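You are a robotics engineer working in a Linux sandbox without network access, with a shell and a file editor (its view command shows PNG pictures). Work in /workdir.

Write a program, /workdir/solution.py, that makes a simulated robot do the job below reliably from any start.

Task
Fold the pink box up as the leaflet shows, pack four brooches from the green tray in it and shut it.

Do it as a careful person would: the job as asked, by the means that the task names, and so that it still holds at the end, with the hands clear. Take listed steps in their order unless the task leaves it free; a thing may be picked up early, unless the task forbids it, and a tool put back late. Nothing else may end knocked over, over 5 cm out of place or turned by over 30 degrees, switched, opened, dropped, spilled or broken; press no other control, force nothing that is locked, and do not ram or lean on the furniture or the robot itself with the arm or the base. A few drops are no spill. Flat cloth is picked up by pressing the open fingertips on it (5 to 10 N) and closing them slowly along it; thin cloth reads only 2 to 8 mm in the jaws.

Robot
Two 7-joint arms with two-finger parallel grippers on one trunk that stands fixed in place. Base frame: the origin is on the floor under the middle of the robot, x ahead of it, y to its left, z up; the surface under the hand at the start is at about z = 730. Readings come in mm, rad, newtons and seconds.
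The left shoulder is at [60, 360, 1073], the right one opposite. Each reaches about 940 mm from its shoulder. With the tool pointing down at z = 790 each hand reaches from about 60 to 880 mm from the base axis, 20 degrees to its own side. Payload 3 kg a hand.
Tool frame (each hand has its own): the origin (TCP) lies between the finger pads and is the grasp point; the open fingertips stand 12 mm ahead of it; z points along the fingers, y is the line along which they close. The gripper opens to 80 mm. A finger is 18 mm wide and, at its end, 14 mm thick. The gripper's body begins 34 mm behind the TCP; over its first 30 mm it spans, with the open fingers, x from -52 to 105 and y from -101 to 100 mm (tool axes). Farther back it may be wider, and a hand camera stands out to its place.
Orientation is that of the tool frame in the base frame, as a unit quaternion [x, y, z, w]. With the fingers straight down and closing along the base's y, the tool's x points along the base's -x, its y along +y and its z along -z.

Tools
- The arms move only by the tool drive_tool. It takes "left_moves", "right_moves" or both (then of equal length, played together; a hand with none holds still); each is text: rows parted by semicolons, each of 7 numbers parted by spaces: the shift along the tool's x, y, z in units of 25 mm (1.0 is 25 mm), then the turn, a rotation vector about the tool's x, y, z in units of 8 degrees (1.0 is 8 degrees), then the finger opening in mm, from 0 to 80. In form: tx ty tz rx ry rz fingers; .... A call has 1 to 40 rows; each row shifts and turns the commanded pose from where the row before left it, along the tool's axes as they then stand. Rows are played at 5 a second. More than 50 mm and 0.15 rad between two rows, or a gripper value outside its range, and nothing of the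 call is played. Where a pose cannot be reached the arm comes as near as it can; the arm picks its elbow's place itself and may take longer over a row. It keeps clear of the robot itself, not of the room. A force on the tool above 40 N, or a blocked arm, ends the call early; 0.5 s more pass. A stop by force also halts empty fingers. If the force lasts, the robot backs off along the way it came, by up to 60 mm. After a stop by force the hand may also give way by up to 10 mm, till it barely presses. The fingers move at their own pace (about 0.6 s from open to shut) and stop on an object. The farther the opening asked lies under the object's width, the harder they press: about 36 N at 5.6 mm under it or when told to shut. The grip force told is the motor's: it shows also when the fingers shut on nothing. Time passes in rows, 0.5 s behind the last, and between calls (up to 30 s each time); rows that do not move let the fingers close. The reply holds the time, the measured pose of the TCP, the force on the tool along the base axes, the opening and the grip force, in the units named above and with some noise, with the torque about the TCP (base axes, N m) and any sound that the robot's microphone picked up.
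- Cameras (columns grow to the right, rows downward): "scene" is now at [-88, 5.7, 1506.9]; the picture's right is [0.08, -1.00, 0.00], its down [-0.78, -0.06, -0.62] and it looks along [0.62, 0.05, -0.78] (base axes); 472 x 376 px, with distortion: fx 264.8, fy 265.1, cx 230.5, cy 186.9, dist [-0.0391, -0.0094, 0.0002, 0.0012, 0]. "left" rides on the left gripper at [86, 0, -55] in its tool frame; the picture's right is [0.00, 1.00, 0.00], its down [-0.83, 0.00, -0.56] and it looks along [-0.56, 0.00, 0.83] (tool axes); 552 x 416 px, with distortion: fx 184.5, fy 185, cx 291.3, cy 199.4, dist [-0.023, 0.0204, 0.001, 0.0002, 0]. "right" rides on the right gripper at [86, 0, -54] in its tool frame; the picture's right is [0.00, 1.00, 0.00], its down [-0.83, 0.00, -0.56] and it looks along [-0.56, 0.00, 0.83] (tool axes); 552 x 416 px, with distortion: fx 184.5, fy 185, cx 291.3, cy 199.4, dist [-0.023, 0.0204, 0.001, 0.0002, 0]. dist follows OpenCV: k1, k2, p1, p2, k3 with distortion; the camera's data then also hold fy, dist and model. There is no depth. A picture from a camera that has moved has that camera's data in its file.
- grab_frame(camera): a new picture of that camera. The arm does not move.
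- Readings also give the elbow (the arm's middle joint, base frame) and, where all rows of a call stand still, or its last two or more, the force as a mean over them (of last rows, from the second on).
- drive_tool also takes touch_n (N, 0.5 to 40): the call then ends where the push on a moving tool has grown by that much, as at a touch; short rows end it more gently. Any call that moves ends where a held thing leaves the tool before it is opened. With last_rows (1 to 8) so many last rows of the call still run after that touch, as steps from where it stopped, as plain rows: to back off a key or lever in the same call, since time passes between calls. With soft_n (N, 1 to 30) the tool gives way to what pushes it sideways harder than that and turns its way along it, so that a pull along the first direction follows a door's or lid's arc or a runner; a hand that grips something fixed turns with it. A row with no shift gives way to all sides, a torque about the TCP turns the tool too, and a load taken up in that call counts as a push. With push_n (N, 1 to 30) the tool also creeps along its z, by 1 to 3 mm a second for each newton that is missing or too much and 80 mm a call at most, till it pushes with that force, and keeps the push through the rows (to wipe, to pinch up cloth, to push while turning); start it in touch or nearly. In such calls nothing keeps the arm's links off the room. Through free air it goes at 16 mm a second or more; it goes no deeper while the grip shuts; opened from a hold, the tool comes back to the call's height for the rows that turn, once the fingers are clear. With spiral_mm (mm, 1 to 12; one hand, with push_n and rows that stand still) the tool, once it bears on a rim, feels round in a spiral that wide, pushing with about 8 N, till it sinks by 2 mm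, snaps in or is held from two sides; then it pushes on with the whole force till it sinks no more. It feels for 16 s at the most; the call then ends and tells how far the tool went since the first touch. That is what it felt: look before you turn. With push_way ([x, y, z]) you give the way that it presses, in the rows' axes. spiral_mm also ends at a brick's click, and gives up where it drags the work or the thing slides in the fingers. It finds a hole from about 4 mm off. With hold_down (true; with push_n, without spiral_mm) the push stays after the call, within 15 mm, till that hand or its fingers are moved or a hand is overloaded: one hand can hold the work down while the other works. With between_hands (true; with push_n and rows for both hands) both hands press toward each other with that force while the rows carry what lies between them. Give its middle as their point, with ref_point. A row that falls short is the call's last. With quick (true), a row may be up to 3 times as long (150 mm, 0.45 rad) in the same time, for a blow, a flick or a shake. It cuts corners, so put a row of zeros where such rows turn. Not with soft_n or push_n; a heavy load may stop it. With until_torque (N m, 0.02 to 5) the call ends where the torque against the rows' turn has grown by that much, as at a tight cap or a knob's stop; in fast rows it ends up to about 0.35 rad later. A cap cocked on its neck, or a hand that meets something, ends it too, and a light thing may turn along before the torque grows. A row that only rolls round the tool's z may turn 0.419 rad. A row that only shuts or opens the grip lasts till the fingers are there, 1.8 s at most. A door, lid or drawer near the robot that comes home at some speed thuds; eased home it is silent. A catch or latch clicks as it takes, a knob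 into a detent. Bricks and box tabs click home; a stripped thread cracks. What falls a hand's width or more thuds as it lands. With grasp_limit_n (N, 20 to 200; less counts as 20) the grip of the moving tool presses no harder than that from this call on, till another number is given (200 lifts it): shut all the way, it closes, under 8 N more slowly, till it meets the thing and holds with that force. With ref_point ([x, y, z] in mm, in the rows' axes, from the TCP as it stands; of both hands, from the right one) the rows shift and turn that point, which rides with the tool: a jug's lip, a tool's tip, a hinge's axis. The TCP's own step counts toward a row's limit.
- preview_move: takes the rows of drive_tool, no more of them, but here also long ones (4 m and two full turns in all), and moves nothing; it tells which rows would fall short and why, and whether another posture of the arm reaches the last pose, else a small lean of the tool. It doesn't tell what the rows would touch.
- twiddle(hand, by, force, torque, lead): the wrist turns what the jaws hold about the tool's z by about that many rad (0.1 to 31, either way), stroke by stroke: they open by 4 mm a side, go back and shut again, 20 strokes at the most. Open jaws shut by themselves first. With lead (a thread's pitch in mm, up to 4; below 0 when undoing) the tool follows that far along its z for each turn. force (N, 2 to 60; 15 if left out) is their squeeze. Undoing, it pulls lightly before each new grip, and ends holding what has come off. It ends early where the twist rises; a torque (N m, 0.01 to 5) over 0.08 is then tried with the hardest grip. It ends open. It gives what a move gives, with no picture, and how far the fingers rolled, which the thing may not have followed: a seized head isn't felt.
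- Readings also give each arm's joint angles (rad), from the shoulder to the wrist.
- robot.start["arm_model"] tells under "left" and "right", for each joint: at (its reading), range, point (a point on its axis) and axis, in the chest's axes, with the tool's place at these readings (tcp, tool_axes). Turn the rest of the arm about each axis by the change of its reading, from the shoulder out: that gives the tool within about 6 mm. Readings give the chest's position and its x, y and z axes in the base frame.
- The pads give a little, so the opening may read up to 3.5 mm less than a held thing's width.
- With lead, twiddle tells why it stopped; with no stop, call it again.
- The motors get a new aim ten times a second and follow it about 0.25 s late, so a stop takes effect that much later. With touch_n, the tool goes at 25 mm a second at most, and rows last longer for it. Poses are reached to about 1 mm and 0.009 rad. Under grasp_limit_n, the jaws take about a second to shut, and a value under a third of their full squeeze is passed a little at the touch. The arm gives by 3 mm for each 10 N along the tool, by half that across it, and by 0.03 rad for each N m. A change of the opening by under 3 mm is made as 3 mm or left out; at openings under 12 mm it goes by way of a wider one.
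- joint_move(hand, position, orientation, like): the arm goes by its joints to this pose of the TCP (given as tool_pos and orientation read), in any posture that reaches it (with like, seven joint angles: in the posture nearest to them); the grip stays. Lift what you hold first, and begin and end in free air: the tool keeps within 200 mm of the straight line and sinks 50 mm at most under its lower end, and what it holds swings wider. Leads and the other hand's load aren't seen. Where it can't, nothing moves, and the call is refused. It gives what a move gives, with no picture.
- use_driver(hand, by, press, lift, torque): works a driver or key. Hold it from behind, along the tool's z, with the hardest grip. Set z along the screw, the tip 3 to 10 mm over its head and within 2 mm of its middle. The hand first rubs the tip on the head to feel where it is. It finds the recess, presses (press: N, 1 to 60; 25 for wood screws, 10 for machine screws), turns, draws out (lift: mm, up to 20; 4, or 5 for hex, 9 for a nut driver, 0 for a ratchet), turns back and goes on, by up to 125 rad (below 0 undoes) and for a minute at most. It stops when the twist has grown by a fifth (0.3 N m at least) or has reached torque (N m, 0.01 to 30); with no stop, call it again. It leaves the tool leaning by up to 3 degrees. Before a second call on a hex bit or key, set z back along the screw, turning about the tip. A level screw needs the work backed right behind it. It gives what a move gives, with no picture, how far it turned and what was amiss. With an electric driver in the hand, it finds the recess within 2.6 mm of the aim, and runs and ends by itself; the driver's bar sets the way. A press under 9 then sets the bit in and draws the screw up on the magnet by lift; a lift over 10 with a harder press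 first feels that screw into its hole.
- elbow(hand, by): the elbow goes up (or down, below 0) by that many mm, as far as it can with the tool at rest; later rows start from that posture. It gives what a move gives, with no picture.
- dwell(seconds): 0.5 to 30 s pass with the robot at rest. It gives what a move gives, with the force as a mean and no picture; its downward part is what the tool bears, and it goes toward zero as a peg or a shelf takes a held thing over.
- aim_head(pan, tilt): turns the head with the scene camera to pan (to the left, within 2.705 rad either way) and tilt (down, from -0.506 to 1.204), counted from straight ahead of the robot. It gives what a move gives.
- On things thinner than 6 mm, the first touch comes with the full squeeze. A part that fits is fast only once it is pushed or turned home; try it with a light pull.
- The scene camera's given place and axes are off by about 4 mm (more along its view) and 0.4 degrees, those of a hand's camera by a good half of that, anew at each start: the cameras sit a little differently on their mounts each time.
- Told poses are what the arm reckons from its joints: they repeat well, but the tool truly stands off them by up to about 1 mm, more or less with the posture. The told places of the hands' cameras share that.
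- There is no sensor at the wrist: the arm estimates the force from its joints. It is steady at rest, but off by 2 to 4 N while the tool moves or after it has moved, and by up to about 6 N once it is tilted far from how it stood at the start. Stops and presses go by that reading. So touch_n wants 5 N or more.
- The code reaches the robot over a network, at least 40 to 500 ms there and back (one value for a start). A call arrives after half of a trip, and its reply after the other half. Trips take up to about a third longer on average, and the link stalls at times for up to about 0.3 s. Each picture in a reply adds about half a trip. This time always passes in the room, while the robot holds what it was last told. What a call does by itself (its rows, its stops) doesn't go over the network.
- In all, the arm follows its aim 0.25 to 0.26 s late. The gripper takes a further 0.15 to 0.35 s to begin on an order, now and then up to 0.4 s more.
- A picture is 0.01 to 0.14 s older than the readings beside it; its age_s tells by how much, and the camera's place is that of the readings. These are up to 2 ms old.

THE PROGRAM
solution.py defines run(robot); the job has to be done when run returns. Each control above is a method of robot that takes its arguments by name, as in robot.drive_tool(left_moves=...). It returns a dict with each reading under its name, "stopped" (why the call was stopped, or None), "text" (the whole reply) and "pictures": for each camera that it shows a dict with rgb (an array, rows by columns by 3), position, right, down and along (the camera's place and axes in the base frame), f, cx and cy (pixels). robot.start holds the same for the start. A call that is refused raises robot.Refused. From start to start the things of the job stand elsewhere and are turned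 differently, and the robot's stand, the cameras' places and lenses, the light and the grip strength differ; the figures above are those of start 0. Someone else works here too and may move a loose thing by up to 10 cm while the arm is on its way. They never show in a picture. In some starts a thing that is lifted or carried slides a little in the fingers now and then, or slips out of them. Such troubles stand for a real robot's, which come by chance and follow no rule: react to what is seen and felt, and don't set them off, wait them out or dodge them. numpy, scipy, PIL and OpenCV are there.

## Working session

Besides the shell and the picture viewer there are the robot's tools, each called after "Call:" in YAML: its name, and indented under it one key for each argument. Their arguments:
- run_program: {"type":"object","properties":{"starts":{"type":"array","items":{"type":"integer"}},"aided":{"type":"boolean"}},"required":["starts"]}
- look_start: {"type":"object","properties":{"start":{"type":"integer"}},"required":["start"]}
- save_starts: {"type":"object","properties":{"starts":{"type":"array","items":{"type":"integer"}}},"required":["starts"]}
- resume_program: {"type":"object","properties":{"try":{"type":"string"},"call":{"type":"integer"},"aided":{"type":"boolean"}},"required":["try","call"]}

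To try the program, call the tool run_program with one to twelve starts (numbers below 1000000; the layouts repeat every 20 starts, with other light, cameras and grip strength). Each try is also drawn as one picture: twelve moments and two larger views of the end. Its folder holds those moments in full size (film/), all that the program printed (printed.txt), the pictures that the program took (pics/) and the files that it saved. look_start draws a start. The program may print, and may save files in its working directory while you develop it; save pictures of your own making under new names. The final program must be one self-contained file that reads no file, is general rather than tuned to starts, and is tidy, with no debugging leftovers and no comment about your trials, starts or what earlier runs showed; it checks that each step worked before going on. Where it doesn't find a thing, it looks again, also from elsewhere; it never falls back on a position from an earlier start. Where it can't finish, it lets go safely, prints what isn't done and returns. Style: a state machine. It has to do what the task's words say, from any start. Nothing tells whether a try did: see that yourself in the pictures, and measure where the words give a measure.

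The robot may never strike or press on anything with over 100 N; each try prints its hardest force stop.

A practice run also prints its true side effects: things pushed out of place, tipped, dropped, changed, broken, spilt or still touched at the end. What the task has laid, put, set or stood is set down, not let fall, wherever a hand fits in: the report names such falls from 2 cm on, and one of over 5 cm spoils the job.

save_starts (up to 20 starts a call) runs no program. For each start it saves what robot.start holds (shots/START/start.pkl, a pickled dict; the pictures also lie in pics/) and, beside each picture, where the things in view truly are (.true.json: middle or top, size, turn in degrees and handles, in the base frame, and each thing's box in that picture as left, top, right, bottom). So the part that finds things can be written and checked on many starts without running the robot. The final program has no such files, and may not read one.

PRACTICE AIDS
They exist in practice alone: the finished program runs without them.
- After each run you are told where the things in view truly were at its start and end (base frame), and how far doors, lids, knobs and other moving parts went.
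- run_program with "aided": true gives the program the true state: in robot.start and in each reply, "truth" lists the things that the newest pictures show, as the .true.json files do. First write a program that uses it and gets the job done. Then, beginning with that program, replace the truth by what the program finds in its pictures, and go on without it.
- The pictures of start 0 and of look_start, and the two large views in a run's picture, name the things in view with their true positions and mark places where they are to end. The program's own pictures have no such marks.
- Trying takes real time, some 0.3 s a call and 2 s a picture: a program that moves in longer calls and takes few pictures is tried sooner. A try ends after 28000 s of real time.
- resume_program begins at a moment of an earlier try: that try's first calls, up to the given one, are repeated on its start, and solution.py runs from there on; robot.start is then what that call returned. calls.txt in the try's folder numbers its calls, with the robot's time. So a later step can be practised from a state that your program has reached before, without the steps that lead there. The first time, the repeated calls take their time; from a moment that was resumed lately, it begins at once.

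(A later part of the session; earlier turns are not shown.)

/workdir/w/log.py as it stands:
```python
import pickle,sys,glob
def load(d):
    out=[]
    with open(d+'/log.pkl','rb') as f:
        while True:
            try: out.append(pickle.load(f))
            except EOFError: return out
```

```bash
cd /workdir; cat src/d_job.py
```

```text
# ------------------------------------------------------------------ the job

Crease = namedtuple('Crease', 'name depth outward lifter pusher')


class Job:
    """A state machine: each state does one step, and 'assess' looks at the result and picks the next."""

    TRIES = 5

    def __init__(self, robot):
        self.robot, self.arms = robot, Arms(robot)
        over_table = (self.arms.aim['left'].position + self.arms.aim['right'].position) / 2
        self.cameras = {name: Camera(name, shot, over_table) for name, shot in robot.start['pictures'].items()}
        self.box = self.tray = self.table_edge = None
        self.touched = []
        self.calibrated = False
        self.pinched_ears = set()
        self.packed = 0
        self.tries = Counter()

    def run(self):
        state = (self.survey,)
        while state:
            self.tries[state] += state != (self.assess,)
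            if self.tries[state] > self.TRIES:
                break
            try:
                state = state[0](*state[1:])
            except Setback as setback:
                print(f'{state[0].__name__}: {setback}')
                self.let_go()
                state = (self.survey if state[0] in (self.survey, self.calibrate, self.assess) else self.assess,)

    def let_go(self):
        for hand in HANDS.values():
            if self.arms.aim[hand].opening < 30 and self.arms.opening(hand) > 1:
                self.arms.grip(hand, self.arms.opening(hand) + 14, may_stop=True)
        self.arms.move(**{hand: [lifted(aim, max(0, TABLE + 180 - aim.position[2]))]
                          for hand, aim in self.arms.aim.items()}, step=15, may_stop=True)

    # ---- looking

    def view(self, name):
        return View(self.cameras[name], self.robot.grab_frame(camera=name)['pictures'][name])

    def survey(self):
        """Find the box, the tray and the table's edge in the head's picture."""
        view = self.view('scene')
        self.table_edge, self.tray = find_table_edge(view), find_tray(view)
        guess = self.box or Box({'x': self.table_edge + 200, 'y': 0, 'yaw': 0})
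        self.box = fit_box([view], search_box(view, guess, 400, range(-180, 180, 4)), {}, reaches=(4, 3, 3))
        if agreement([view], self.box) < 0.5 or not len(self.tray):
            raise Setback('the box or the tray is not in sight')
        return (self.assess if self.calibrated else self.calibrate,)

    def parked(self, axes=across(-1, 20)):
        return self.box.tool((-20, -200, 160), axes)

    def overview(self):
        """Both hands' pictures of the box, the left one from above the part being worked on."""
        at_lid = self.locked() and self.box['back wall'] < 15
        above = self.box.tool((0, 160 if at_lid else 50, 210), across(1, 0))
        self.arms.move(right=[self.parked()])
        self.arms.move(left=[above])
        return [self.view('left'), self.view('right')]

    def fit(self, views, box):
        leeway = {name: 10 if name in self.touched else 1.5 for name in PANELS
                  if name in self.touched or abs(box[name]) > 3}
        box = fit_box(views, box, {name: 1 for name in leeway}, reaches=(12, 6))
        return fit_box(views, scan_folds(views, box, self.touched), leeway, reaches=(8, 5, 3, 3))

    def locate(self):
        for _ in range(3):
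            views = self.overview()
            box = self.fit(views, self.box)
            for _ in range(2):
                if misfit(views[0], box) > 1:
                    box = self.fit(views, search_box(views[0], box, 130, range(-30, 31, 3)))
            moved = np.linalg.norm(box.origin - self.box.origin)
            if misfit(views[0], box) <= 1 and agreement(views[:1], box) > 0.4:
                self.box = box
                if moved < 40:
                    self.touched = []
                    return views
        raise Setback('the box is not where it was')

    def confirm(self, hand='left'):
        """A last look before the touch: someone may have moved the box."""
        view = self.view(hand)
        if misfit(view, self.box) > 1.5:
            raise Setback('the box has been moved')

    def calibrate(self):
        """Learn how the hands' cameras sit, from pictures of the flat blank taken from opposite sides."""
        cameras, views = [self.cameras[hand] for hand in HANDS.values()], []
        self.arms.move(right=[self.parked()])
        for point, axes in (((0, 70, 210), across(-1, 0)), ((-10, 70, 210), DOWN), ((0, 50, 210), across(1, 0))):
            self.arms.move(left=[self.box.tool(point, axes)])
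            views.append(self.view('left'))
        views.append(self.view('right'))
        box = search_box(views[2], self.box, 130, range(-30, 31, 3))
        box = fit_box(views, box, {}, cameras, reaches=(18, 12, 8, 5, 3, 3))
        if min(agreement([view], box) for view in views) < 0.7:
            for camera in cameras:
                camera.mount = np.zeros(6)
            raise Setback('the pictures of the blank disagree')
        self.box, self.calibrated, self.views = box, True, views[2:]
        return self.decide()

    # ---- deciding

    def locked(self):
        return self.box['front wall'] > 80

    def assess(self):
        self.views = self.locate()
        return self.decide()

    def decide(self):
        """The first step that is not done yet."""
        box = self.box
        if box['back wall'] < 15 and not self.well_placed():
            return (self.slide_box if self.locked() else self.slide_blank,)
        if not self.locked():
            for side in SIDES:
                if box[side_name(side)] < 62:
                    return self.fold_side, side
            for side in SIDES:
                for end in (-1, 1):
                    if box[ear_name(side, end)] < 50:
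                        return self.fold_ear, side, end
            return (self.lock_front,)
        if box['back wall'] < 15:
            for side in SIDES:
                if box[wing_name(side)] < 82:
                    return self.fold_wing, side
            if box['flap'] < 55:
                return (self.fold_flap,)
            return (self.raise_back_wall,)
        if self.packed < 4:
            return self.pack_brooch, self.packed
        if box['lid'] < 80:
            return (self.shut_lid,)
        print('The box is folded, packed and shut.')
        return None

    def expect(self, folds):
        self.touched += [name for name in folds if name not in self.touched]
        self.box = self.box.changed(folds)

    # ---- placing the box

    def work_place(self):
        """Square to the table's near edge, where both hands reach it, and clear of the tray."""
        x = self.table_edge + 100
        least, room = (90, 110) if self.locked() else (160, 240)
        in_the_way = self.tray[self.tray[:, 0] < x + 160, 1]
        return self.box.changed({'x': x, 'y': max([least, *in_the_way + room]), 'yaw': 0})

    def well_placed(self):
        slack = 2 if self.box[side_name(1)] > 5 and not self.locked() or self.box[wing_name(1)] > 5 else 1
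        shift = np.abs(self.work_place().origin - self.box.origin)
        return shift[0] < 12 * slack and shift[1] < 20 * slack and abs(self.box['yaw']) < 4 * slack

    def way_to_work_place(self):
        """The box's places on the way there, in short steps; it moves toward the tray last."""
        goal, places = self.work_place(), [self.box]
        for target in (goal.changed({'y': max(self.box['y'], goal['y'])}), goal):
            start = places[-1]
            count = int(np.linalg.norm(target.origin - start.origin) / 20 + abs(target['yaw'] - start['yaw']) / 5)
            places += [start.changed({key: start[key] + share * (target[key] - start[key]) for key in ('x', 'y', 'yaw')})
                       for share in np.linspace(0, 1, count + 2)[1:]]
        return places

    def slide_blank(self):
        """Press on both ends of the blank and draw it to its work place."""
        arms, places = self.arms, self.way_to_work_place()

        def touch(boxes, z):
            return {HANDS[end]: [box.tool((0, v, z), across(end, 24), (9, 0, 12)) for box in boxes]
                    for end, v in ((1, 190), (-1, -150))}

        arms.move(**touch(places[:1], 70))
        self.confirm()
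        arms.move(**touch(places[:1], 11), step=20)
        arms.settle('left', 'right')
        arms.move(**touch(places[:1], -5), step=3)
        arms.move(**touch(places, -5), may_stop=True)
        self.box = places[-1]
        arms.move(**{hand: [lifted(aim, 95)] for hand, aim in arms.aim.items()}, step=20)
        return (self.assess,)

    def hold_front(self, box, opening, up=0, tip=0):
        """The right hand's pose astride the locked front wall, with the box tipped up about that wall's foot."""
        turned = turn_about((1, 0, 0), tip)
        return box.tool(vec(0, -73, 0) + turned @ vec(0, 5, 34 + up), turned @ DOWN, (0, 0, 0), opening)

    def slide_box(self):
        """Take the box by its front wall and draw it to its work place."""
        arms, places = self.arms, self.way_to_work_place()
        arms.move(left=[self.box.tool((0, 300, 210), across(1, 0))])
        arms.move(right=[self.hold_front(self.box, 30, 90), self.hold_front(self.box, 30, 60)])
        self.confirm('right')
        arms.settle('right')
        arms.move(right=[self.hold_front(self.box, 30)], step=20)
        self.pinch_wall('right')
        arms.move(right=[self.hold_front(box, 0) for box in places])
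        self.box = places[-1]
        arms.grip('right', 30)
        arms.move(right=[self.hold_front(self.box, 30, 70)], step=20)
        return (self.assess,)

    # ---- creasing a panel

    def skim_height(self, crease):
        """Touch the card beside the hinge, to learn at what aim the fingertip just clears the table."""
        arms, at = self.arms, crease.lifter
        arms.move(left=[at(-14, 10)], step=30)
        arms.settle('left')
        arms.move(left=[at(-14, 0)], step=2)
        skim = arms.lag('left')[2] - CARD + 1
        arms.move(left=[at(-14, 8), at(crease.depth + 9, 8)], step=12)
        return skim

    def lift_edge(self, crease, skim):
        """Feel for a flat panel's free edge, and lift it on the fingertip until the fold has set."""
        arms, depth, at = self.arms, crease.depth, crease.lifter
        z = skim - arms.lag('left')[2]
        arms.move(left=[at(depth + 9, z + 2), at(depth + 7, z)], step=1.5)
        free_lag, free_force, push = arms.lag('left'), arms.force('left'), 0
        for out in np.arange(depth + 5, depth - 13, -2):
            if push < 3:
                z -= 0.6 * np.clip(z + arms.lag('left')[2] - skim, -1, 1)
            arms.move(left=[at(out, z)], step=2)
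            push = (arms.force('left') - free_force + 4.5 * (arms.lag('left') - free_lag)) @ crease.outward / 2
            if push > 7:
                break
        else:
            raise Setback(f'the edge of the {crease.name} was not felt')
        give = arms.lag('left') @ crease.outward
        hinge = out + give - depth
        print('   hinge %.1f give %.1f push %.1f' % (hinge, give, push))
        arms.move(left=[at(*on_panel(hinge, depth - np.interp(angle, [0, 12, 56], [3.5, 4.5, 5]), angle, z))
                        for angle in (0, 2, *range(6, 57, 5))])
        arms.move(left=[at(*on_panel(hinge, depth + 9, 50)), at(hinge + depth + 18, 30)], step=8)
        return hinge - 1

    def crease(self, crease, holder, press, finish):
        """Fold a panel up and past its place, for it springs back, while the right hand holds the card down."""
        arms, depth, at = self.arms, crease.depth, crease.pusher
        flat = self.box[crease.name] < 18
        arms.move(left=[crease.lifter(-14, 80) if flat else at(depth + 18, 80)],
                  right=[self.parked(self.box.axes.T @ holder.axes)])
        self.confirm()
        self.touched.append(crease.name)
        skim = self.skim_height(crease) if flat else None
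        arms.move(right=[lifted(holder, 100), lifted(holder, 50), lifted(holder, 25), lifted(holder, 8)])
        arms.settle('right')
        arms.move(right=[lifted(holder, -press)], step=3)
        hinge = self.lift_edge(crease, skim) if flat else 0
        arms.move(left=[at(hinge + depth + out, z) for out, z in ((18, 24), (11, 12), (8, 4), (0, 4))], step=8)
        arms.move(left=[at(*on_panel(hinge, depth - 1.5, angle, -12)) for angle in range(24, 73, 6)])
        finish(hinge)
        arms.move(right=[lifted(holder, 10), lifted(holder, 100)], step=25)

    def press_over(self, crease, hinge, gap):
        """Lay a standing panel over inward until its edge is this near the card."""
        depth, at, z = crease.depth, crease.pusher, 0.66 * crease.depth
        self.arms.move(left=[at(hinge, z), at(hinge - depth / 2, z), at(hinge - depth - 3, z - 3)], step=5)
        self.arms.move(left=[at(hinge - depth - 3, gap)], step=3)
        self.arms.move(left=[at(hinge - depth - 3, z), at(hinge - depth / 2, depth),
                             at(hinge, depth + 12), at(hinge, 90)], step=10)

    def sideways(self, name, side, hinge, depth, lift_at, push_at):
        box = self.box

        def finger(v):
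            return lambda out, z: box.tool((side * (hinge + out), v, z), across(1, 24), (9, -14 * side, 12))

        return Crease(name, depth, box.axes[:, 0] * side, finger(lift_at), finger(push_at))

    def fold_side(self, side):
        crease = self.sideways(side_name(side), side, SIDE_HINGE, SIDE_HEIGHT, 25, 55)
        holder = self.box.tool((-28 * side, -55, CARD), along(-1, 22), (0, -14, 12))
        self.crease(crease, holder, 12, lambda hinge: self.press_over(crease, hinge, 23))
        self.expect({crease.name: 79, **{ear_name(side, end): -10 for end in ENDS}})
        return (self.assess,)

    def lid_holder(self):
        return self.box.tool((-10, 150, CARD), across(-1, 24), (8, 0, 12))

    def fold_wing(self, side):
        crease = self.sideways(wing_name(side), side, WING_HINGE, WING_DEPTH, 216, 216)
        self.crease(crease, self.lid_holder(), 10.5, lambda hinge: self.press_over(crease, hinge, 6))
        self.expect({crease.name: 90})
        return (self.assess,)

    def fold_flap(self):
        """The flap is left a little open, so that it will bear on the front wall and keep the lid shut."""
        box, z = self.box, 0.66 * FLAP_DEPTH

        def lifter(out, z):
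            return box.tool((40, FLAP_HINGE + out, z), DOWN, (0, -14, 12))

        def pusher(out, z):
            return box.tool((40, FLAP_HINGE + out, z), across(1, np.interp(out, [-30, 0], [24, 0])), (-9, 0, 12))

        def finish(hinge):
            self.arms.move(left=[pusher(hinge - 26.9, z)], step=3)
            self.arms.move(left=[pusher(hinge + FLAP_DEPTH, z), pusher(hinge + FLAP_DEPTH, 90)], step=10)

        self.crease(Crease('flap', FLAP_DEPTH, box.axes[:, 1], lifter, pusher), self.lid_holder(), 10.5, finish)
        self.expect({'flap': 70})
        return (self.assess,)

    # ---- ears and front wall

    def pinch_wall(self, hand):
        if not 0.3 < self.arms.grip(hand, 0) < 12:
            raise Setback('the wall is not between the jaws')

    def fold_ear(self, side, end):
        """One hand holds the side wall; the other sweeps the ear inward, its free finger outside the wall."""
        arms, box, sweeper, holder = self.arms, self.box, HANDS[end], HANDS[-end]

        def hold(z, opening):
            return box.tool((side * SIDE_HINGE, -end * 38, z), across(-end, 20), (0, 0, 0), opening)

        def finger(u, v, z, opening):
            return box.tool((side * u, end * v, z), across(end, 20), (0, -side * end * (opening / 2 + 7), 12), opening)

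        def sweep(angle, z=16):
            inward, outward = 40 * way(angle)[::-1]
            return finger(SIDE_HINGE - inward, EAR_HINGE + outward, z, np.interp(angle, [-20, 20, 90], [14, 20, 56]))

        above = {sweeper: sweep(-80, 90), holder: hold(95, 30)}
        arms.move(left=[above['left']])
        arms.move(right=[above['right']])
        self.confirm()
        self.touched.append(ear_name(side, end))
        arms.settle('left', 'right')
        arms.move(**{sweeper: [sweep(-80)], holder: [hold(34, 30)]}, step=20)
        self.pinch_wall(holder)
        arms.one(sweeper, [sweep(angle) for angle in range(-70, 131, 10)])
        if end == 1:
            arms.one(sweeper, [finger(70, 42, 16, 6)] * 3, step=5)
            arms.one(sweeper, [sweep(130)] * 3, step=20)
        arms.one(sweeper, [*map(sweep, (120, 105, 90, 75, 60)), sweep(60, 90)], step=20)
        arms.one(holder, [hold(34, 30)] * 3 + [hold(95, 30)], step=15)
        self.expect({ear_name(side, end): 90 if end == 1 else 74})
        return (self.assess,)

    def lock_front(self):
        """Raise the front wall against the ears, roll the inner wall over them and press its tabs home."""
        arms, box, u = self.arms, self.box, 42

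        def hold(z, opening):
            return box.tool((82, 40, z), across(1, 22), (0, 0, 0), opening)

        def finger(v, z, lean):
            return box.tool((u, v, z), along(-1, lean), (0, 14, 12))

        def raising(angle):
            out, up = 103 * way(angle)
            return finger(-WALL_HINGE - out - np.interp(angle, [10, 40], [1, 0]), up - 10.5,
                          np.interp(angle, [10, 40], [5, 25]))

        def rolling(angle):
            lean = np.interp(angle, [-60, -10, 90], [0, 22, 25])
            hinge = vec(-WALL_HINGE, 50.5) + 7 * way(np.clip(angle, 0, 90))
            normal = way(angle + 90)
            pad = hinge + 33 * way(angle) + normal * (1.5 + 7 * abs(way(lean) @ normal)) - 7 * way(lean)
            opening = np.clip((pad[0] + 73.5) / way(lean)[0], 40 if angle > 10 else 0, 80) if angle < 70 else 20
            return box.tool((u, *pad), along(-1, lean), (0, opening / 2, 12), opening)

        def jaws(v, z, opening):
            return box.tool((u, v, z), DOWN, opening=opening)

        arms.move(left=[hold(95, 30)], right=[finger(-195, 120, 5), finger(-195, 70, 5)])
        self.confirm()
        self.touched += ['front wall']
        arms.settle('left', 'right')
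        arms.move(left=[hold(34, 30)], right=[finger(-190, 15, 5)], step=20)
        self.pinch_wall('left')
        arms.move(left=[hold(54, 0)], right=[finger(-186, 4, 5)], step=5)
        arms.move(right=[raising(8)], step=3)
        arms.move(left=[hold(z, 0) for z in np.linspace(52, 33, 8)], right=[raising(a) for a in range(9, 31, 3)])
        arms.move(right=[raising(angle) for angle in range(33, 76, 3)])
        arms.move(right=[finger(-72.5, 82, 25)], step=4)
        arms.move(right=[rolling(angle) for angle in range(85, -1, -5)])
        arms.move(left=[hold(34, 30)] * 3 + [hold(90, 30), box.tool((82, 150, 120), across(1, 22), opening=30)], step=25)
        for first in (-5, -35):
            arc = [rolling(angle) for angle in range(first, first - 30, -5)]
            if not arms.move(right=arc, may_stop=True):
                arms.move(right=arc[-1:], step=5)
        arms.move(right=[jaws(-62, 27, 22), jaws(-62, 11, 22)], step=3)
        arms.move(right=[jaws(-68, 11, 0)] * 3, step=3)
        print('   roll opening', arms.opening('right'))
        arms.move(right=[jaws(-68, 11, 30)] * 3 + [jaws(-68, 75, 30)], step=15)
        arms.move(right=[jaws(-66, 75, 0)] * 3 + [jaws(-66, 58, 0)], step=10)
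        arms.move(right=[jaws(-66, 42, 0)], step=2)
        print('   press', arms.force('right'), 'click' in arms.reply['text'])
        arms.move(right=[jaws(-66, 58, 0), jaws(-66, 110, 0)], step=15)
        self.box = self.box.changed({**dict.fromkeys(ROLLED, 90), **{side_name(side): 89 for side in SIDES},
                                     **{ear_name(side, -1): 90 for side in SIDES}})
        return (self.assess,)

    def raise_back_wall(self):
        """Tip the box by its front wall, slip a finger under the lid and swing lid and back wall up."""
        arms, box = self.arms, self.box

        def hold(tip, opening, up=0):
            return self.hold_front(box, opening, up, tip)

        def finger(v, z):
            return box.tool((100, v, z), across(1, 30), (-9, 0, 12), 80)

        def swing(angle):
            return finger(*vec(WALL_HINGE, 1.5) + np.interp(angle, [12, 60, 80], [168, 158, 150]) * way(angle))

        arms.move(left=[finger(285, 100)], right=[hold(0, 30, 90), hold(0, 30, 60)])
        self.confirm()
        self.touched += ['back wall', 'lid']
        arms.settle('left', 'right')
        arms.move(left=[finger(285, 35)], right=[hold(0, 30)], step=20)
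        self.pinch_wall('right')
        arms.move(right=[hold(tip, 0) for tip in range(2, 16, 2)])
        arms.move(left=[finger(236, 35)], step=15)
        arms.move(right=[hold(tip, 0) for tip in range(12, -1, -2)])
        arms.move(left=[swing(angle) for angle in range(16, 73, 4)])
        arms.move(left=[finger(v, z) for v, z in ((100, 120), (92, 90), (84, 65), (78, 60), (70, 58))], step=8)
        arms.move(left=[finger(100, 90), finger(160, 120), finger(230, 130), finger(250, 220)], step=15)
        arms.move(right=[hold(0, 30)] * 3 + [hold(0, 30, 70)], step=20)
        self.expect({'back wall': 36, 'lid': 0})
        return (self.assess,)

    # ---- packing

    def pack_brooch(self, number):
        raise SystemExit

    def shut_lid(self):
        raise SystemExit


def on_panel(hinge, radius, angle, up=0):
    """Outward and upward place of a point on the underside of a panel that stands at this angle."""
    cos, sin = way(angle)
    return hinge + radius * cos + sin, 1.5 + radius * sin - 1.5 * cos + up


def run(robot):
    Job(robot).run()
```

```bash
cd /workdir; cat src/b_see.py
```

```text
# --------------------------------------------------------------- perception

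def colour_logs(rgb):
    """Red and blue against green as logarithms, which shade and exposure leave alone."""
    logs = np.log(cv2.GaussianBlur(rgb.astype(np.float32), (0, 0), 0.6) + 4)
    return np.dstack([logs[..., 0] - logs[..., 1], logs[..., 2] - logs[..., 1]])


class Camera:
    """What is learnt of a camera: the table's colour in it, and how it sits on its mount."""

    def __init__(self, name, shot, over_table):
        self.name, self.mount, self.wood = name, np.zeros(6), vec(0.21, -0.31)
        grid = over_table[0] + np.arange(-100, 150, 4), over_table[1] + np.arange(-400, 400, 4)
        view = View(self, shot)
        logs = view.from_above(colour_logs(shot['rgb']), *grid, 0)[view.from_above(view.clear, *grid, 0) > 0.9]
        for radius in (0.2, 0.15, 0.1, 0.06, 0.06):
            near = np.linalg.norm(logs - self.wood, axis=1) < radius
            if near.any():
                self.wood = np.median(logs[near], axis=0)


class View:
    """One picture, as maps of how pink, wooden, purple and green each pixel is."""

    FINGER_SLOPE = 0.245

    def __init__(self, camera, shot):
        self.camera, self.shot = camera, shot
        self.axes = np.array([shot['right'], shot['down'], shot['along']], float)
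        red, blue = np.moveaxis(colour_logs(shot['rgb']) - camera.wood.astype(np.float32), 2, 0)
        self.purple = np.clip((blue - 0.55) / 0.25, 0, 1) * (red > -0.05)
        self.pink = np.clip((red + 0.55 * blue) / 0.34, 0, 1.2)
        self.wood = (np.hypot(red / 0.1, blue / 0.15) < 1).astype(np.float32)
        self.green = ((red < -0.33) & (blue < 0.03)).astype(np.float32)
        self.clear = np.ones_like(self.pink)
        if camera.name != 'scene':
            self.clear[int(shot['cy'] + self.FINGER_SLOPE * shot['f']):] = 0
        self.evidence = self.clear * (1.5 * np.minimum(self.pink, 1) - 0.5 - 0.5 * self.wood)

    def placed(self, mount=None):
        mount = self.camera.mount if mount is None else mount
        return self.shot['position'] + mount[:3] @ self.axes, turn_about(mount[3:], 1) @ self.axes

    @property
    def eye(self):
        return self.placed()[0]

    def project(self, points, mount=None):
        eye, axes = self.placed(mount)
        local = (points - eye) @ axes.T
        x, y = np.moveaxis(local[..., :2] / np.maximum(local[..., 2:], 5), -1, 0)
        k1, k2, p1, p2, k3 = self.shot['dist']
        r2 = np.minimum(x * x + y * y, 4)
        gain = 1 + r2 * (k1 + r2 * (k2 + r2 * k3))
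        x, y = (x * gain + 2 * p1 * x * y + p2 * (r2 + 2 * x * x),
                y * gain + 2 * p2 * x * y + p1 * (r2 + 2 * y * y))
        return np.stack([self.shot['f'] * x + self.shot['cx'], self.shot['fy'] * y + self.shot['cy']], -1)

    def from_above(self, layer, xs, ys, height):
        """A map of this picture resampled on a level grid; rows follow xs, columns ys."""
        x, y = np.meshgrid(xs, ys, indexing='ij')
        return sample(layer, self.project(np.dstack([x, y, np.full(x.shape, TABLE + height)])))

    def silhouette(self, box):
        return paint(self.pink.shape, [self.project(face) for face in box.faces(self.eye)])

    def support(self, box):
        return float((self.silhouette(box) * self.evidence).sum())


def sample(layer, pixels):
    pixels = pixels.astype(np.float32)
    return cv2.remap(layer, pixels[..., 0], pixels[..., 1], cv2.INTER_LINEAR)


def paint(shape, polygons):
    mask = np.zeros(shape, np.uint8)
    for polygon in polygons:
        cv2.fillPoly(mask, [np.round(np.clip(polygon, -1e4, 1e4) * 16).astype(np.int32)], 1, shift=4)
    return mask.astype(np.float32)


def search_box(view, box, reach, turns):
    """Slide and turn the box over the table until its silhouette covers the most pink."""
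    cell, half, eye = 4.0, 90, view.eye
    span = np.arange(-half - reach // cell, half + reach // cell + 1) * cell
    evidence = view.from_above(view.evidence, box['x'] + span, box['y'] + span, CARD)
    found = []
    for turn in turns:
        turned = box.changed({'yaw': box['yaw'] + turn})
        shadows = [eye + (face - eye) * (TABLE + CARD - eye[2]) / np.minimum(face[:, 2:] - eye[2], -1)
                   for face in turned.faces(eye)]
        shape = paint((2 * half + 1,) * 2, [(s - box.origin)[:, 1::-1] / cell + half for s in shadows])
        _, score, _, (column, row) = cv2.minMaxLoc(cv2.matchTemplate(evidence, shape, cv2.TM_CCORR))
        found.append((score, {'x': box['x'] + span[row + half], 'y': box['y'] + span[column + half],
                              'yaw': turned['yaw']}))
    return box.changed(max(found, key=lambda item: item[0])[1])


def scan_folds(views, box, names):
    """Try each of these folds through its whole range; where the views can't tell, keep it."""
    for name in names:
        together = ROLLED if name == 'front wall' else (name,)
        trials = [box] + [box.changed(dict.fromkeys(together, angle))
                          for angle in range(-50 if 'ear' in name else 0, 111, 5)]
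        box = max(trials, key=lambda trial: sum(view.support(trial) for view in views)
                  - 0.7 * abs(trial[name] - box[name]))
    return box


def rim_pixels(view, box, mount=None):
    """The middle of each piece of rim in the picture, and its outward normal."""
    middles, normals = [], []
    for face in box.faces(view.eye):
        start = view.project(face, mount)
        end = np.roll(start, -1, 0)
        sense = np.sign(np.sum(start[:, 0] * end[:, 1] - start[:, 1] * end[:, 0]))
        middles.append((start + end) / 2)
        normals.append(sense * (end - start)[:, ::-1] * (1, -1))
    normals = np.vstack(normals)
    return np.vstack(middles), normals / (np.linalg.norm(normals, axis=1, keepdims=True) + 1e-9)


def match_edges(view, box, reach):
    """For the rim pieces on the silhouette: index, normal, and the pink edge's place and offset."""
    middles, normals = rim_pixels(view, box)
    probes = middles[:, None] + normals[:, None] * vec(-3, 2.5, 5)[:, None]
    covered, clear = sample(view.silhouette(box), probes), sample(view.clear, probes)
    index = np.flatnonzero((covered[:, 0] > 0.9) & (covered[:, 1:].max(1) < 0.1) & (clear.min(1) > 0.9))
    middles, normals = middles[index], normals[index]
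    if not len(index):
        return index, normals, np.zeros(0), np.zeros(0)
    steps = np.arange(-reach - 3, reach + 3.1, 0.5, dtype=np.float32)
    lines = middles[:, None] + normals[:, None] * steps[:, None]
    kernel = np.float32([[1, 2, 2, 1, 0, -1, -2, -2, -1]]) / 6
    drop = cv2.filter2D(sample(view.pink, lines), -1, kernel) * (sample(view.clear, lines) > 0.9)
    best = 5 + np.argmax((drop * (1 - 0.3 * (steps / reach) ** 2))[:, 5:-5], axis=1)
    before, peak, after = (drop[np.arange(len(index)), best + k] for k in (-1, 0, 1))
    offsets = steps[best] + np.clip(0.25 * (after - before) / (2 * peak - before - after + 1e-6), -0.5, 0.5)
    offsets[peak < 0.3] = 100
    return index, normals, np.sum(middles * normals, 1) + offsets, offsets


def fit_box(views, box, folds, cameras=(), reaches=(12, 8, 5, 3, 3)):
    """Fit the box's place, its folds (name: leeway) and these cameras' mounts to the pink edges."""
    keys = ['x', 'y', 'yaw', *folds]
    spread = vec(20, 20, 5, *folds.values(), *[2, 2, 2, 0.3, 0.3, 0.3] * len(cameras))
    prior = vec(*[box[key] for key in keys], *np.zeros(6 * len(cameras)))

    def unpack(values):
        return box.changed(dict(zip(keys, values))), dict(zip(cameras, values[len(keys):].reshape(-1, 6)))

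    def errors(values, matches):
        trial, mounts = unpack(values)
        return np.concatenate([np.sum(rim_pixels(view, trial, mounts.get(view.camera))[0][index] * normals, 1) - edge
                               for view, (index, normals, edge, _) in zip(views, matches)])

    values = prior.copy()
    for reach in (*reaches, None):
        fitted, mounts = unpack(values)
        for camera, mount in mounts.items():
            camera.mount = mount
        if reach is None:
            return fitted
        matches = [match_edges(view, fitted, reach) for view in views]
        error = errors(values, matches)
        slopes = np.stack([(errors(values + 0.01 * nudge, matches) - error) / 0.01 for nudge in np.diag(spread)], 1)
        step = np.zeros(len(values))
        for scale in (reach, reach / 2, reach / 4):
            weighted = slopes.T / (1 + ((error + slopes @ step) / scale) ** 2) ** 2
            step = np.linalg.solve(weighted @ slopes + np.eye(len(step)), (prior - values) / spread - weighted @ error)
        values = values + step * spread


def agreement(views, box):
    """The share of the box's silhouette that has a pink edge right on it."""
    offsets = np.concatenate([match_edges(view, box, 3)[3] for view in views])
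    return np.sum(np.abs(offsets) < 1.5) / max(len(offsets), 20)


def misfit(view, box):
    """Mean width in pixels of bare table inside the box's silhouette and of pink just outside it."""
    shape = view.silhouette(box)
    core, near, far = cv2.erode(shape, disc(3)), cv2.dilate(shape, disc(3)), cv2.dilate(shape, disc(15))
    wrong = core * view.wood + (far - near) * (view.pink > 0.7) * (view.purple < 0.5)
    return (wrong * view.clear).sum() / max(((near - core) * view.clear).sum() / 6, 100)


def disc(radius):
    return cv2.getStructuringElement(cv2.MORPH_ELLIPSE, (2 * radius + 1,) * 2)


def find_table_edge(view):
    """The x at which the table top begins."""
    xs, ys = np.arange(150, 900, 2), np.arange(-200, 500, 4)
    top = np.uint8(view.from_above(np.maximum(view.wood, view.pink), xs, ys, 0) > 0.5)
    return float(np.median(xs[cv2.erode(top, np.ones((30, 1), np.uint8), anchor=(0, 0)).argmax(0)]))


def find_tray(view):
    """The points (x, y) that the green tray covers; none where it is not in sight."""
    xs, ys = np.arange(250, 1000, 4), np.arange(-700, 700, 4)
    green = np.uint8(view.from_above(view.green, xs, ys, 7) > 0.5)
    green = cv2.morphologyEx(cv2.morphologyEx(green, cv2.MORPH_OPEN, disc(1)), cv2.MORPH_CLOSE, disc(6))
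    count, labels, stats, _ = cv2.connectedComponentsWithStats(green)
    if count < 2 or stats[1:, cv2.CC_STAT_AREA].max() < 300:
        return np.zeros((0, 2))
    rows, columns = np.nonzero(labels == 1 + stats[1:, cv2.CC_STAT_AREA].argmax())
    return np.stack([xs[rows], ys[columns]], 1).astype(float)


BROOCH_RADIUS, BROOCH_MIDDLE = 18.5, 15.0


def find_brooches(view, around, reach):
    """The middles of the round purple things that lie within reach of a point."""
    cell = 1.0
    xs, ys = (np.arange(middle - reach, middle + reach, cell) for middle in around[:2])
    purple = view.from_above(view.purple * view.clear, xs, ys, BROOCH_MIDDLE)
    size = round(BROOCH_RADIUS / cell)
    cover = cv2.filter2D(purple, -1, np.float32(disc(size + 1)) / disc(size + 1).sum())
    found = []
    while cover.max() > 0.4:
        row, column = np.unravel_index(cover.argmax(), cover.shape)
        distance = np.hypot(*np.meshgrid(xs - xs[row], ys - ys[column], indexing='ij'))
        weight = purple * (distance < BROOCH_RADIUS + 5)
        found.append(vec(weight.sum(1) @ xs / weight.sum(), weight.sum(0) @ ys / weight.sum(), TABLE))
        cover[distance < 1.7 * BROOCH_RADIUS] = 0
    return found
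```

```bash
cd /workdir; cat steps.py; cat w/tr.py w/dev.py w/resume.py
```

```text
HAND={1:'left',-1:'right'}
def across(e,t): return Rx(-e*t)@Rz(-90*e)@DOWN
def along(e,t): return Rx(-e*t)@DOWN
def both(b,e,mine,other,**kw): return b.go(**{HAND[e]:mine,HAND[-e]:other},**kw)
def one(b,e,w,**kw): return b.go(**{HAND[e]:w},**kw)
def side(b,F,sg,top=174):
    e=sg
    RH=along(-e,22); offh=(0,-e*14,12); H=(-sg*30,-e*32)
    RR=across(e,24); off=(8,-14*sg*e,11)
    def Q(u,z,v): return F.tip((sg*u,e*v,z),RR,off)
    def P(r,th,v=35,dz=0):
        t=np.radians(th)
        return Q(81.5+r*np.cos(t)+np.sin(t),1.5+r*np.sin(t)-np.cos(t)+dz,v)
    both(b,e,[F.tip((sg*100,e*170,130),RR,off)],[F.tip((H[0],-e*170,130),RH,offh)])
    both(b,e,[P(58,0,dz=80)],[F.tip((*H,80),RH,offh)])
    both(b,e,[P(58,0,dz=10)],[F.tip((*H,10),RH,offh)])
    both(b,e,[P(52,0)],[F.tip((*H,-7),RH,offh)],step=3)
    one(b,e,[P(45,0)],step=2); show(b,F,'pre')
    one(b,e,[P(45,t) for t in np.arange(3,61,3)]); show(b,F,'60',hands=[HAND[e]])
    one(b,e,[Q(135,38,35),Q(138,10,50),Q(125,10,50),Q(112,24,50),Q(95,33,50)]+[P(np.interp(t,[80,130],[37,43]),t,50) for t in np.arange(80,top+1,5)]+[P(43,top,50)],step=6); show(b,F,'top',hands=[HAND[e]])
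    one(b,e,[P(42,t,50) for t in np.arange(top,74,-10)]+[Q(100,45,50)],step=8); show(b,F,'  rel',hands=[])
    both(b,e,[Q(100,90,50),Q(100,110,150)],[F.tip((*H,80),RH,offh),F.tip((H[0],-e*150,110),RH,offh)])
def ear(b,F,sg,e):
    RH=across(-e,20); RR=across(e,20)
    def Hd(u,z,o,v=40): return F.tip((sg*u,-e*v,z),RH,(0,0,0),o)
    def Q(u,v,z,o): # middle of the inner fingertip
        return F.tip((sg*u,e*v,z),RR,(0,-sg*e*(o/2+7),12),o)
    def P(a,r,o,z=16):
        t=np.radians(a); return Q(81.5-r*np.sin(t),68+r*np.cos(t),z,o)
    both(b,e,[P(-80,40,14,90)],[Hd(81.5,90,30)])
    both(b,e,[P(-80,40,14)],[Hd(81.5,34,30)],step=20)
    one(b,-e,[Hd(81.5,34,0)]*3); show(b,F,'held',hands=[])
    one(b,e,[P(a,40,np.interp(a,[-20,20,90],[14,20,56])) for a in np.arange(-70,131,10)]); show(b,F,'130',hands=[HAND[e]])
    one(b,e,[P(a,40,np.interp(a,[-20,20,90],[14,20,56])) for a in (120,105,90,75)]+[P(60,42,44,30),P(60,42,44,90)],step=20); show(b,F,'rel',hands=[])
    one(b,-e,[Hd(81.5,34,30)]*3+[Hd(81.5,90,30)],step=15)
def front(b,F,sg=1,U=42):
    RH=across(1,22)
    def Hd(u,z,o,v=40): return F.tip((sg*u,v,z),RH,(0,0,0),o)
    def Q(v,z,tilt,o=0): return F.tip((U,v,z),Rx(tilt)@DOWN,(0,o/2+14,12),o)
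    def T(th,r=103):
        t=np.radians(th); return Q(-71.5-r*np.cos(t)-np.interp(th,[10,40],[1,0]),1.5+r*np.sin(t)-12,np.interp(th,[10,40],[5,25]))
    b.go(left=[Hd(82,100,30,100)],right=[Q(-195,120,5)])
    b.go(left=[Hd(82,90,30),Hd(82,34,30)],right=[Q(-190,15,5)],step=20)
    b.go(left=[Hd(82,34,0)]*3); show(b,F,'held')
    b.go(left=[Hd(82,54,0)],right=[Q(-186,4,5)],step=5); show(b,F,'up')
    b.go(right=[T(8)],step=3); show(b,F,'8')
    b.go(left=[Hd(82,z,0) for z in np.linspace(52,33,8)],right=[T(t) for t in np.arange(9,31,3)]); show(b,F,'30')
    b.go(right=[T(t) for t in np.arange(33,51,3)]); show(b,F,'50')
    b.go(right=[T(t) for t in np.arange(51,76,3)]); show(b,F,'75')
    b.go(right=[Q(-72.5,82,25)],step=4); show(b,F,'90')
def roll(b,F):
    def S(psi,r=30):
        tilt=np.interp(psi,[-60,-10,90],[0,22,25]); t=np.radians(tilt); a=np.radians(psi)
        k=np.radians(np.interp(psi,[0,90],[0,90]))
        hinge=V(-71.5+7*np.cos(k),50.5+7*np.sin(k))
        d=V(np.cos(a),np.sin(a)); n=V(-np.sin(a),np.cos(a)); y=V(np.cos(t),np.sin(t))
        mid=hinge+d*r+n*(1.5+7*abs(y@n))
        pad=mid-7*y
        o=float(np.clip((pad[0]+73.5)/np.cos(t),40 if psi>10 else 0,80)) if psi<70 else 20
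        return F.tip((42,pad[0],pad[1]),Rx(tilt)@DOWN,(0,o/2,12),o)
    for a0,a1 in ((90,60),(60,30),(30,0),(0,-30),(-30,-60),(-60,-80)):
        b.go(right=[S(p,33) for p in np.arange(a0-5,a1-1,-5)]); show(b,F,'psi %d o %.0f'%(a1,b.last['right_opening']))
        if a1==0:
            RH=across(1,22)
            b.go(left=[F.tip((82,40,34),RH,(0,0,0),30)]*3+[F.tip((82,40,90),RH,(0,0,0),30),F.tip((82,150,120),RH,(0,0,0),30)],step=25); show(b,F,'free')
    b.go(right=[F.tip((42,-68,14),DOWN,(0,0,12),o) for o in (14,14,14,0,0,0)]); show(b,F,'shut o %.1f'%b.last['right_opening'])
    b.go(right=[F.tip((42,-68,14),DOWN,(0,0,12),o) for o in (40,40,40)]); show(b,F,'open')
def lidhold(b,F,z=-7,v=150):
    RH=across(-1,24)
    return F.tip((-10,v,z),RH,(8,0,12))


def crease(b,F,hand,Q1,Q,out,L,zend=6,key=None,top=None):
    """Q(a,z): pose with the finger's corner a mm outside the hinge, z high; out: outward unit vector (base)"""
    go=lambda w,**k: b.go(**{hand:w},**k)
    err=lambda: b.pose(hand)[0]-b.cmd[hand][0]
    go([Q1(L-12,70),Q1(L-12,10)],step=30); b.trim(hand)
    go([Q1(L-12,0)],step=2); zt=err()[2]-3+1.0; print('z %.1f'%zt,b.force(hand))
    go([Q1(L-12,8),Q1(L+9,8)],step=10); z=zt-err()[2]
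    go([Q1(L+9,z+2),Q1(L+8,z)],step=1.5); e0=err(); f0=b.force(hand)
    a=L+8; s=0
    for i in range(10):
        a-=2
        if s<3: z-=0.6*np.clip(z+err()[2]-zt,-1,1)
        go([Q1(a,z)],step=2)
        de=(err()-e0)@out; df=(b.force(hand)-f0)@out; s=0.5*(df+4.5*de)
        if s>9: break
    print('  real',round(z+err()[2]-zt,1))
    pre=err()@out; h=a+pre-L
    print('  hinge',round(h,1),'pre',round(pre,1))
    r=L-max(pre,2.5)
    def P(r,th,dz,Q=Q):
        t=np.radians(th); return Q(h+r*np.cos(t)+np.sin(t),1.5+r*np.sin(t)-1.5*np.cos(t)+dz)
    go([P(r,t,z,Q1) for t in np.arange(4,57,4)]); show(b,F,'56',keys=key,hands=[hand])
    go([P(L+9,50,0,Q1),Q1(h+L+18,30),Q(h+L+18,24),Q(h+L+11,12),Q(h+L+8,4),Q(h+L,4)],step=8); show(b,F,'out',keys=key,hands=[hand])
    go([P(L-1.5,t,-12) for t in np.arange(24,73,6)]); show(b,F,'72',keys=key,hands=[hand])
    zz=0.66*L
    if top:
        a=h+(zz-1.5)/np.tan(np.radians(top))+1.5/np.sin(np.radians(top))
        go([Q(a,zz)],step=3); show(b,F,'top',keys=key,hands=[hand])
        go([Q(h+L,zz),Q(h+L,80)],step=10); show(b,F,'rel',keys=key,hands=[]); return
    go([Q(h,zz),Q(h-0.5*L,zz),Q(h-L+3,zz-3)],step=5); show(b,F,'b',keys=key,hands=[hand])
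    for z in np.arange(16,zend-1,-4):
        go([Q(h-L-1,z)],step=3); show(b,F,'z %d'%z,keys=key,hands=[hand])
    go([Q(h-L-1,22),Q(h-0.5*L,L),Q(h,L+12),Q(h,80)],step=10); show(b,F,'rel',keys=key,hands=[])
def wing(b,F,sg,zend=8,top=None):
    Q=lambda t: lambda a,z: F.tip((sg*(76.7+a),216,z),across(1,t),(9,-14*sg,12))
    crease(b,F,'left',Q(24),Q(24),F.R@V(sg,0,0),39,zend=zend,key='rlw llw',top=top)
def flap(b,F,top=None):
    Q1=lambda a,z: F.tip((40,254+a,z),DOWN,(0,-14,12))
    Q=lambda a,z: F.tip((40,254+a,z),across(1,np.interp(a,[-30,0],[24,0])),(-9,0,12))
    crease(b,F,'left',Q1,Q,F.R@V(0,1,0),39.5,zend=12,key='lf',top=top)
def fronthold(F,z,u=-25): return F.tip((u,-70,z),across(-1,28),(9,0,12))
def lidpose(F,tb,tl,s,t,lift=0,u=53,o=80):
    a=np.radians(tb+tl); d=V(np.cos(a),np.sin(a)); n=V(np.sin(a),-np.cos(a))
    p=V(71.5,1.5)+49*V(np.cos(np.radians(tb)),np.sin(np.radians(tb)))+(1.5+lift)*n
    upper=tb+tl<180-t
    p=p+d*(s if upper else s-18)
    return F.tip((u,*p),across(1,t),(-9 if upper else 9,-(o/2+7),12),o)
def raise_wing(b,F):
    def W(al,o,up=0):
        p=V(0,71.5,1.5)+Rx(al)@V(78,134,24+up)
        return F.tip(p,across(1,22-0.8*al),(0,0,0),o)
    b.go(left=[W(0,30,70)],right=[fronthold(F,100),fronthold(F,60)])
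    b.go(left=[W(0,30)],step=20); b.go(right=[fronthold(F,45)],step=3)
    b.go(left=[W(0,0)]*3); show(b,F,'pinch',keys='bw lid rlw lf')
    for a0 in (0,15,30):
        b.go(left=[W(a,0) for a in np.arange(a0+3,a0+16,3)]); show(b,F,'al %d'%(a0+15),keys='bw lid rlw lf')
    b.go(left=[W(45,0),W(40,0),W(35,0),W(30,0),W(25,0)]);show(b,F,'back',keys='bw lid rlw lf')
    b.go(left=[W(25,30)]*3+[W(25,30,60)],step=20); show(b,F,'free',keys='bw lid rlw lf')
def backwall(b,F):
    K='bw lid lf'
    def H(phi,o,up=0):
        R=Rx(phi); return F.tip(V(0,-73,0)+R@V(0,5,34+up),R@DOWN,(0,0,0),o)
    def C(v,z,t=30): return F.tip((100,v,z),across(1,t),(-9,0,12),80)
    def A(r,g,t=30): return C(71.5+r*np.cos(np.radians(g)),1.5+r*np.sin(np.radians(g)),t)
    b.go(left=[C(285,100),C(285,35)],right=[H(0,30,60)])
    b.go(right=[H(0,30)],step=20); b.go(right=[H(0,0)]*3); show(b,F,'pinch o%.1f'%b.last['right_opening'],keys=K)
    b.go(right=[H(p,0) for p in range(2,16,2)]); show(b,F,'tipped',keys=K)
    b.go(left=[C(236,35)],step=15); show(b,F,'under',keys=K)
    b.go(right=[H(p,0) for p in range(12,-1,-2)]); show(b,F,'down',keys=K)
    for g0 in (12,32,52):
        b.go(left=[A(np.interp(g,[12,60,80],[168,158,150]),g) for g in np.arange(g0+4,g0+21,4)]); show(b,F,'g %d'%(g0+20),keys=K)
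    for v,z in ((100,120),(92,90),(84,65),(78,60),(73,58),(70,58)):
        b.go(left=[C(v,z)],step=8); show(b,F,'at %d %d'%(v,z),keys=K)
    b.go(left=[C(100,90),C(160,120),C(230,130)],step=15); show(b,F,'rel',keys=K)
    b.go(right=[H(0,30)]*3+[H(0,30,60)],step=20); show(b,F,'free',keys=K)
def earmore(b,F,sg,e,ofin):
    RH=across(-e,20); RR=across(e,20); K='rbe lbe rs ls'
    def Hd(u,z,o,v=35): return F.tip((sg*u,-e*v,z),RH,(0,0,0),o)
    def Q(u,v,z,o): return F.tip((sg*u,e*v,z),RR,(0,-sg*e*(o/2+7),12),o)
    def P(a,r,o,z=16):
        t=np.radians(a); return Q(81.5-r*np.sin(t),68+r*np.cos(t),z,o)
    both(b,e,[P(45,40,36,90)],[Hd(81.5,90,30)])
    both(b,e,[P(45,40,36)],[Hd(81.5,34,30)],step=20)
    one(b,-e,[Hd(81.5,34,0)]*3); show(b,F,'held',keys=K,hands=[])
    one(b,e,[P(a,40,np.interp(a,[-20,20,90],[14,20,56])) for a in np.arange(50,131,10)]); show(b,F,'130',keys=K,hands=[HAND[e]])
    one(b,e,[Q(83-ofin-7,42,16,ofin)]*3,step=5); show(b,F,'pinch %.1f'%b.last['left_opening'],keys=K,hands=[HAND[e]])
    one(b,e,[P(130,40,56)]*3+[P(a,40,np.interp(a,[-20,20,90],[14,20,56])) for a in (120,105,90,75)]+[P(60,42,44,30),P(60,42,44,90)],step=20); show(b,F,'rel',keys=K,hands=[])
    one(b,-e,[Hd(81.5,34,30)]*3+[Hd(81.5,90,30)],step=15)
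def straddle(F,tb,tl,s,ui,rho,t=30,o=80,lift=0):
    """inner pad's tip edge on the lid at (ui,s); hand rolled by rho about the lid's long axis"""
    a=np.radians(tb+tl); d=V(0,np.cos(a),np.sin(a)); n=V(0,np.sin(a),-np.cos(a))
    R=Rot.from_rotvec(-d*np.radians(rho)).as_matrix()@across(1,t)
    p=V(ui,71.5,1.5)+49*V(0,np.cos(np.radians(tb)),np.sin(np.radians(tb)))+d*s
    off=V(0,-o/2,12)
    cs=np.array([(x,-o/2-y,12) for x in (-9,9) for y in (0,14)])
    low=((cs-off)@R.T@n).min()
    return F.tip(p+(1.5+lift-low)*n,R,off,o)
def e2(a): return V(np.cos(np.radians(a)),np.sin(np.radians(a)))
def lidA(F,tb,a,s,t,o=60,lift=0):
    """left hand, jaws along v: the leading finger's tip on the lid, s from its hinge"""
    p=V(71.5,1.5)+49*e2(tb)+s*e2(a)+(1.5+lift+max(0,14*np.sin(np.radians(180-a-t))))*e2(a-90)
    return F.tip((6,*p),along(1,t),(0,-o/2,12),o)
def lidAB(F,tb,a,o=60,zb=40):
    """trailing finger behind the back wall, leading finger on the lid"""
    B=V(71.5,1.5)+zb*e2(tb)+1.5*e2(tb-90); H=V(71.5,1.5)+49*e2(tb)
    depth=(H+1.5*e2(a-90)-B)@e2(a-90)
    t=180-a+np.degrees(np.arcsin(depth/o))
    return F.tip((6,*B),along(1,t),(0,o/2,12),o)
def flapP(F,tb,a,w,d=24,t=30):
    p=V(71.5,1.5)+49*e2(tb)+133.5*e2(a)+d*e2(a+w)+1.5*e2(a+w-90)
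    return F.tip((-8,*p),across(-1,t),(-9,-47,12),80)
def shut(b,F):
    K='bw lid lf rlw llw'; o=80
    def A(r,g): return F.tip((0,*(V(71.5,1.5)+r*e2(g))),along(1,40),(0,-o/2-14,12),o)
    def hold(z,v=-68): return F.tip((0,v,z),across(-1,40),(9,-47,12),80)
    def C(v,z): return F.tip((-8,v,z),across(-1,30),(-9,-47,12),80)
    b.go(left=[A(215,32),A(168,27)],right=[hold(120),hold(62)]); b.trim('left'); b.trim('right')
    b.go(right=[hold(45)],step=3); show(b,F,'hold',keys=K)
    b.go(left=[A(np.interp(g,[27,60,80],[168,162,160]),g) for g in np.arange(32,89,4)]); show(b,F,'g88',keys=K)
    b.go(left=[lidA(F,89,a,np.interp(a,[95,110,135],[108,98,78]),40,o) for a in range(95,136,5)],step=10); show(b,F,'a135',keys=K)
    b.go(left=[lidAB(F,89,a,o) for a in (140,144,148,150)],step=4); show(b,F,'a150',keys=K)
    b.go(right=[hold(56),hold(66,-95),C(-95,100)],step=10); show(b,F,'away',keys=K)
    b.go(left=[lidAB(F,89,154,o)],right=[flapP(F,89,152,60)],step=5); show(b,F,'near',keys=K)
    b.go(right=[flapP(F,89,152,w) for w in range(67,113,5)],step=3); show(b,F,'in',keys=K)
    for a0 in (152,160):
        b.go(left=[lidAB(F,89,a+2,o) for a in range(a0+2,a0+9,2)],right=[flapP(F,89,a,113,d=np.interp(a,[152,168],[26,17])) for a in range(a0+2,a0+9,2)]); show(b,F,'a%d'%(a0+8),keys=K)
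    look(b,'right')
    b.go(right=[C(-80,70),C(-140,100)],step=8); show(b,F,'off',keys=K)
    for a in (174,178,182,186):
        b.go(left=[lidAB(F,90,a,o)],step=2,turn=0.03); show(b,F,'a%d'%a,keys=K,hands=['left'])
    p,R=b.cmd['left']
    b.go(left=[(p+F.R@V(0,4,8),R,o)],step=3); show(b,F,'rel',keys=K,hands=[])
    b.go(left=[(p+F.R@V(0,20,70),R,o)],step=10); show(b,F,'rel',keys=K,hands=[])
    b.last=b.r.dwell(seconds=5); show(b,F,'dw',keys=K,hands=[])
from dev import *
# tr.py run from to hand keys
R=Run(sys.argv[1]); a0,a1=int(sys.argv[2]),int(sys.argv[3]); hands=sys.argv[4]; keys=[k for k in PANELS if (''.join(w[0] for w in k.split()) if ' ' in k else k) in sys.argv[5:]]
f=lambda v:'['+' '.join('%.1f'%x for x in v)+']'
for i in range(a0,min(a1+1,len(R.L))):
    a,m=R.L[i]
    if m['call']=='grab_frame': print(i+1,'pic'); continue
    B=R.box(i); s='%d'%(i+1)
    for h in ('left','right'):
        if h[0] in hands:
            Q=Rotation.from_quat(a[h+'_orientation']).as_matrix()
            s+=' %s %s F%s o%.1f'%(h[0],f(B.to_box(vec(*a[h+'_tool_pos'])+12*Q[:,2])),f(vec(*a[h+'_contact_force'])@B.axes),a[h+'_opening'])
    if a.get('truth') is not None:
        T=R.true(i); s+=' | %.0f %.0f %.0f '%(*B.to_box(T.origin)[:2],T['yaw']-B['yaw'])+' '.join('%.0f'%T[k] for k in keys)
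    print(s,(a['stopped'] or '')[:50],'click'*a['text'].count('click'))
import sys,time,pickle,glob,json; sys.path[:0]=['/workdir','/workdir/w']
exec(''.join(open('/workdir/src/'+f).read() for f in ('a_model.py','b_see.py','c_arms.py','d_job.py')))
from log import load
import tools
np.set_printoptions(precision=1,suppress=True,linewidth=200)
TRUE = {'far side': 'right side', 'near side': 'left side', 'far front ear': 'right front ear', 'far back ear': 'right back ear',
        'near front ear': 'left front ear', 'near back ear': 'left back ear', 'far wing': 'right lid wing', 'near wing': 'left lid wing','flap': 'lid flap'}
def rundir(r): return sorted(glob.glob('/workdir/runs/%s*'%r))[0]
def draw(view,box,reach=3,s=2):
    im=cv2.resize(view.shot['rgb'],None,fx=s,fy=s,interpolation=cv2.INTER_CUBIC)
    m,n=rim_pixels(view,box); idx,nn,e,o=match_edges(view,box,reach); k=(s-1)/2
    for p in m: cv2.circle(im,tuple(np.clip(np.round((p*s+k)*8),-9e4,9e4).astype(int)),5,(0,0,255),-1,cv2.LINE_AA,3)
    for p,d in zip(m[idx],o): cv2.circle(im,tuple(np.round((p*s+k)*8).astype(int)),11,(0,255,0) if abs(d)<1.5 else (255,0,0),-1,cv2.LINE_AA,3)
    return im
class Run:
    def __init__(s,r):
        s.d=rundir(r); s.L=load(s.d); fs=sorted(f for f in glob.glob(s.d+'/pics/*.png') if '/000_' not in f)
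        s.grabs=[i for i,(a,m) in enumerate(s.L) if m['call']=='grab_frame']
        s.files=dict(zip(s.grabs,fs[len(fs)-len(s.grabs):]))
    def view(s,i,cams=None):
        f=s.files[i]; name=f.split('_')[-1][:-4]; m=s.L[i][1]
        if cams and name in cams: c=cams[name]
        else:
            c=Camera.__new__(Camera); c.name,c.wood,c.mount=name,m['wood'][name],m['mounts'][name].copy()
            if cams is not None: cams[name]=c
        return View(c,tools.load(f[:-4]))
    def box(s,i): return Box(s.L[min(i,len(s.L)-1)][1]['box'])
    def things(s,i):
        T={}
        for a,m in s.L[:i+1]:
            for x in a.get('truth') or []: T[x['name'].replace('pink box ','')]=x
        return T
    def true(s,i):
        T=s.things(i); x=T['pink box']
        return Box({'x':x['centre'][0],'y':x['centre'][1],'yaw':x['yaw'],**{k:T.get(TRUE.get(k,k),{}).get('now',0) for k in PANELS}})
def save(ims,cols=2):
    ims=list(ims); h=max(i.shape[0] for i in ims); w=max(i.shape[1] for i in ims)
    ims=[np.pad(i,((0,h-i.shape[0]),(0,w-i.shape[1]),(0,0))) for i in ims]
    while len(ims)%cols: ims.append(np.zeros_like(ims[0]))
    cv2.imwrite('/workdir/w/o.png',np.vstack([np.hstack(ims[k:k+cols]) for k in range(0,len(ims),cols)])[:,:,::-1])
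import sys,glob; sys.path.insert(0,'/workdir/w')
from log import load
print('STOP = %r'%sys.argv[1])
if len(sys.argv)<3: print('RESUME = None')
else:
    L=load(glob.glob('/workdir/runs/%s*'%sys.argv[2])[0]); m=L[int(sys.argv[3])][1]
    print('RESUME = %r'%{'cameras':{k:(list(map(float,m['wood'][k])),list(map(float,m['mounts'][k]))) for k in m['wood']},'box':{k:float(v) for k,v in m['box'].items()},'touched':m['touched'],'edge':m.get('edge',0),'packed':m.get('packed',0)})
```

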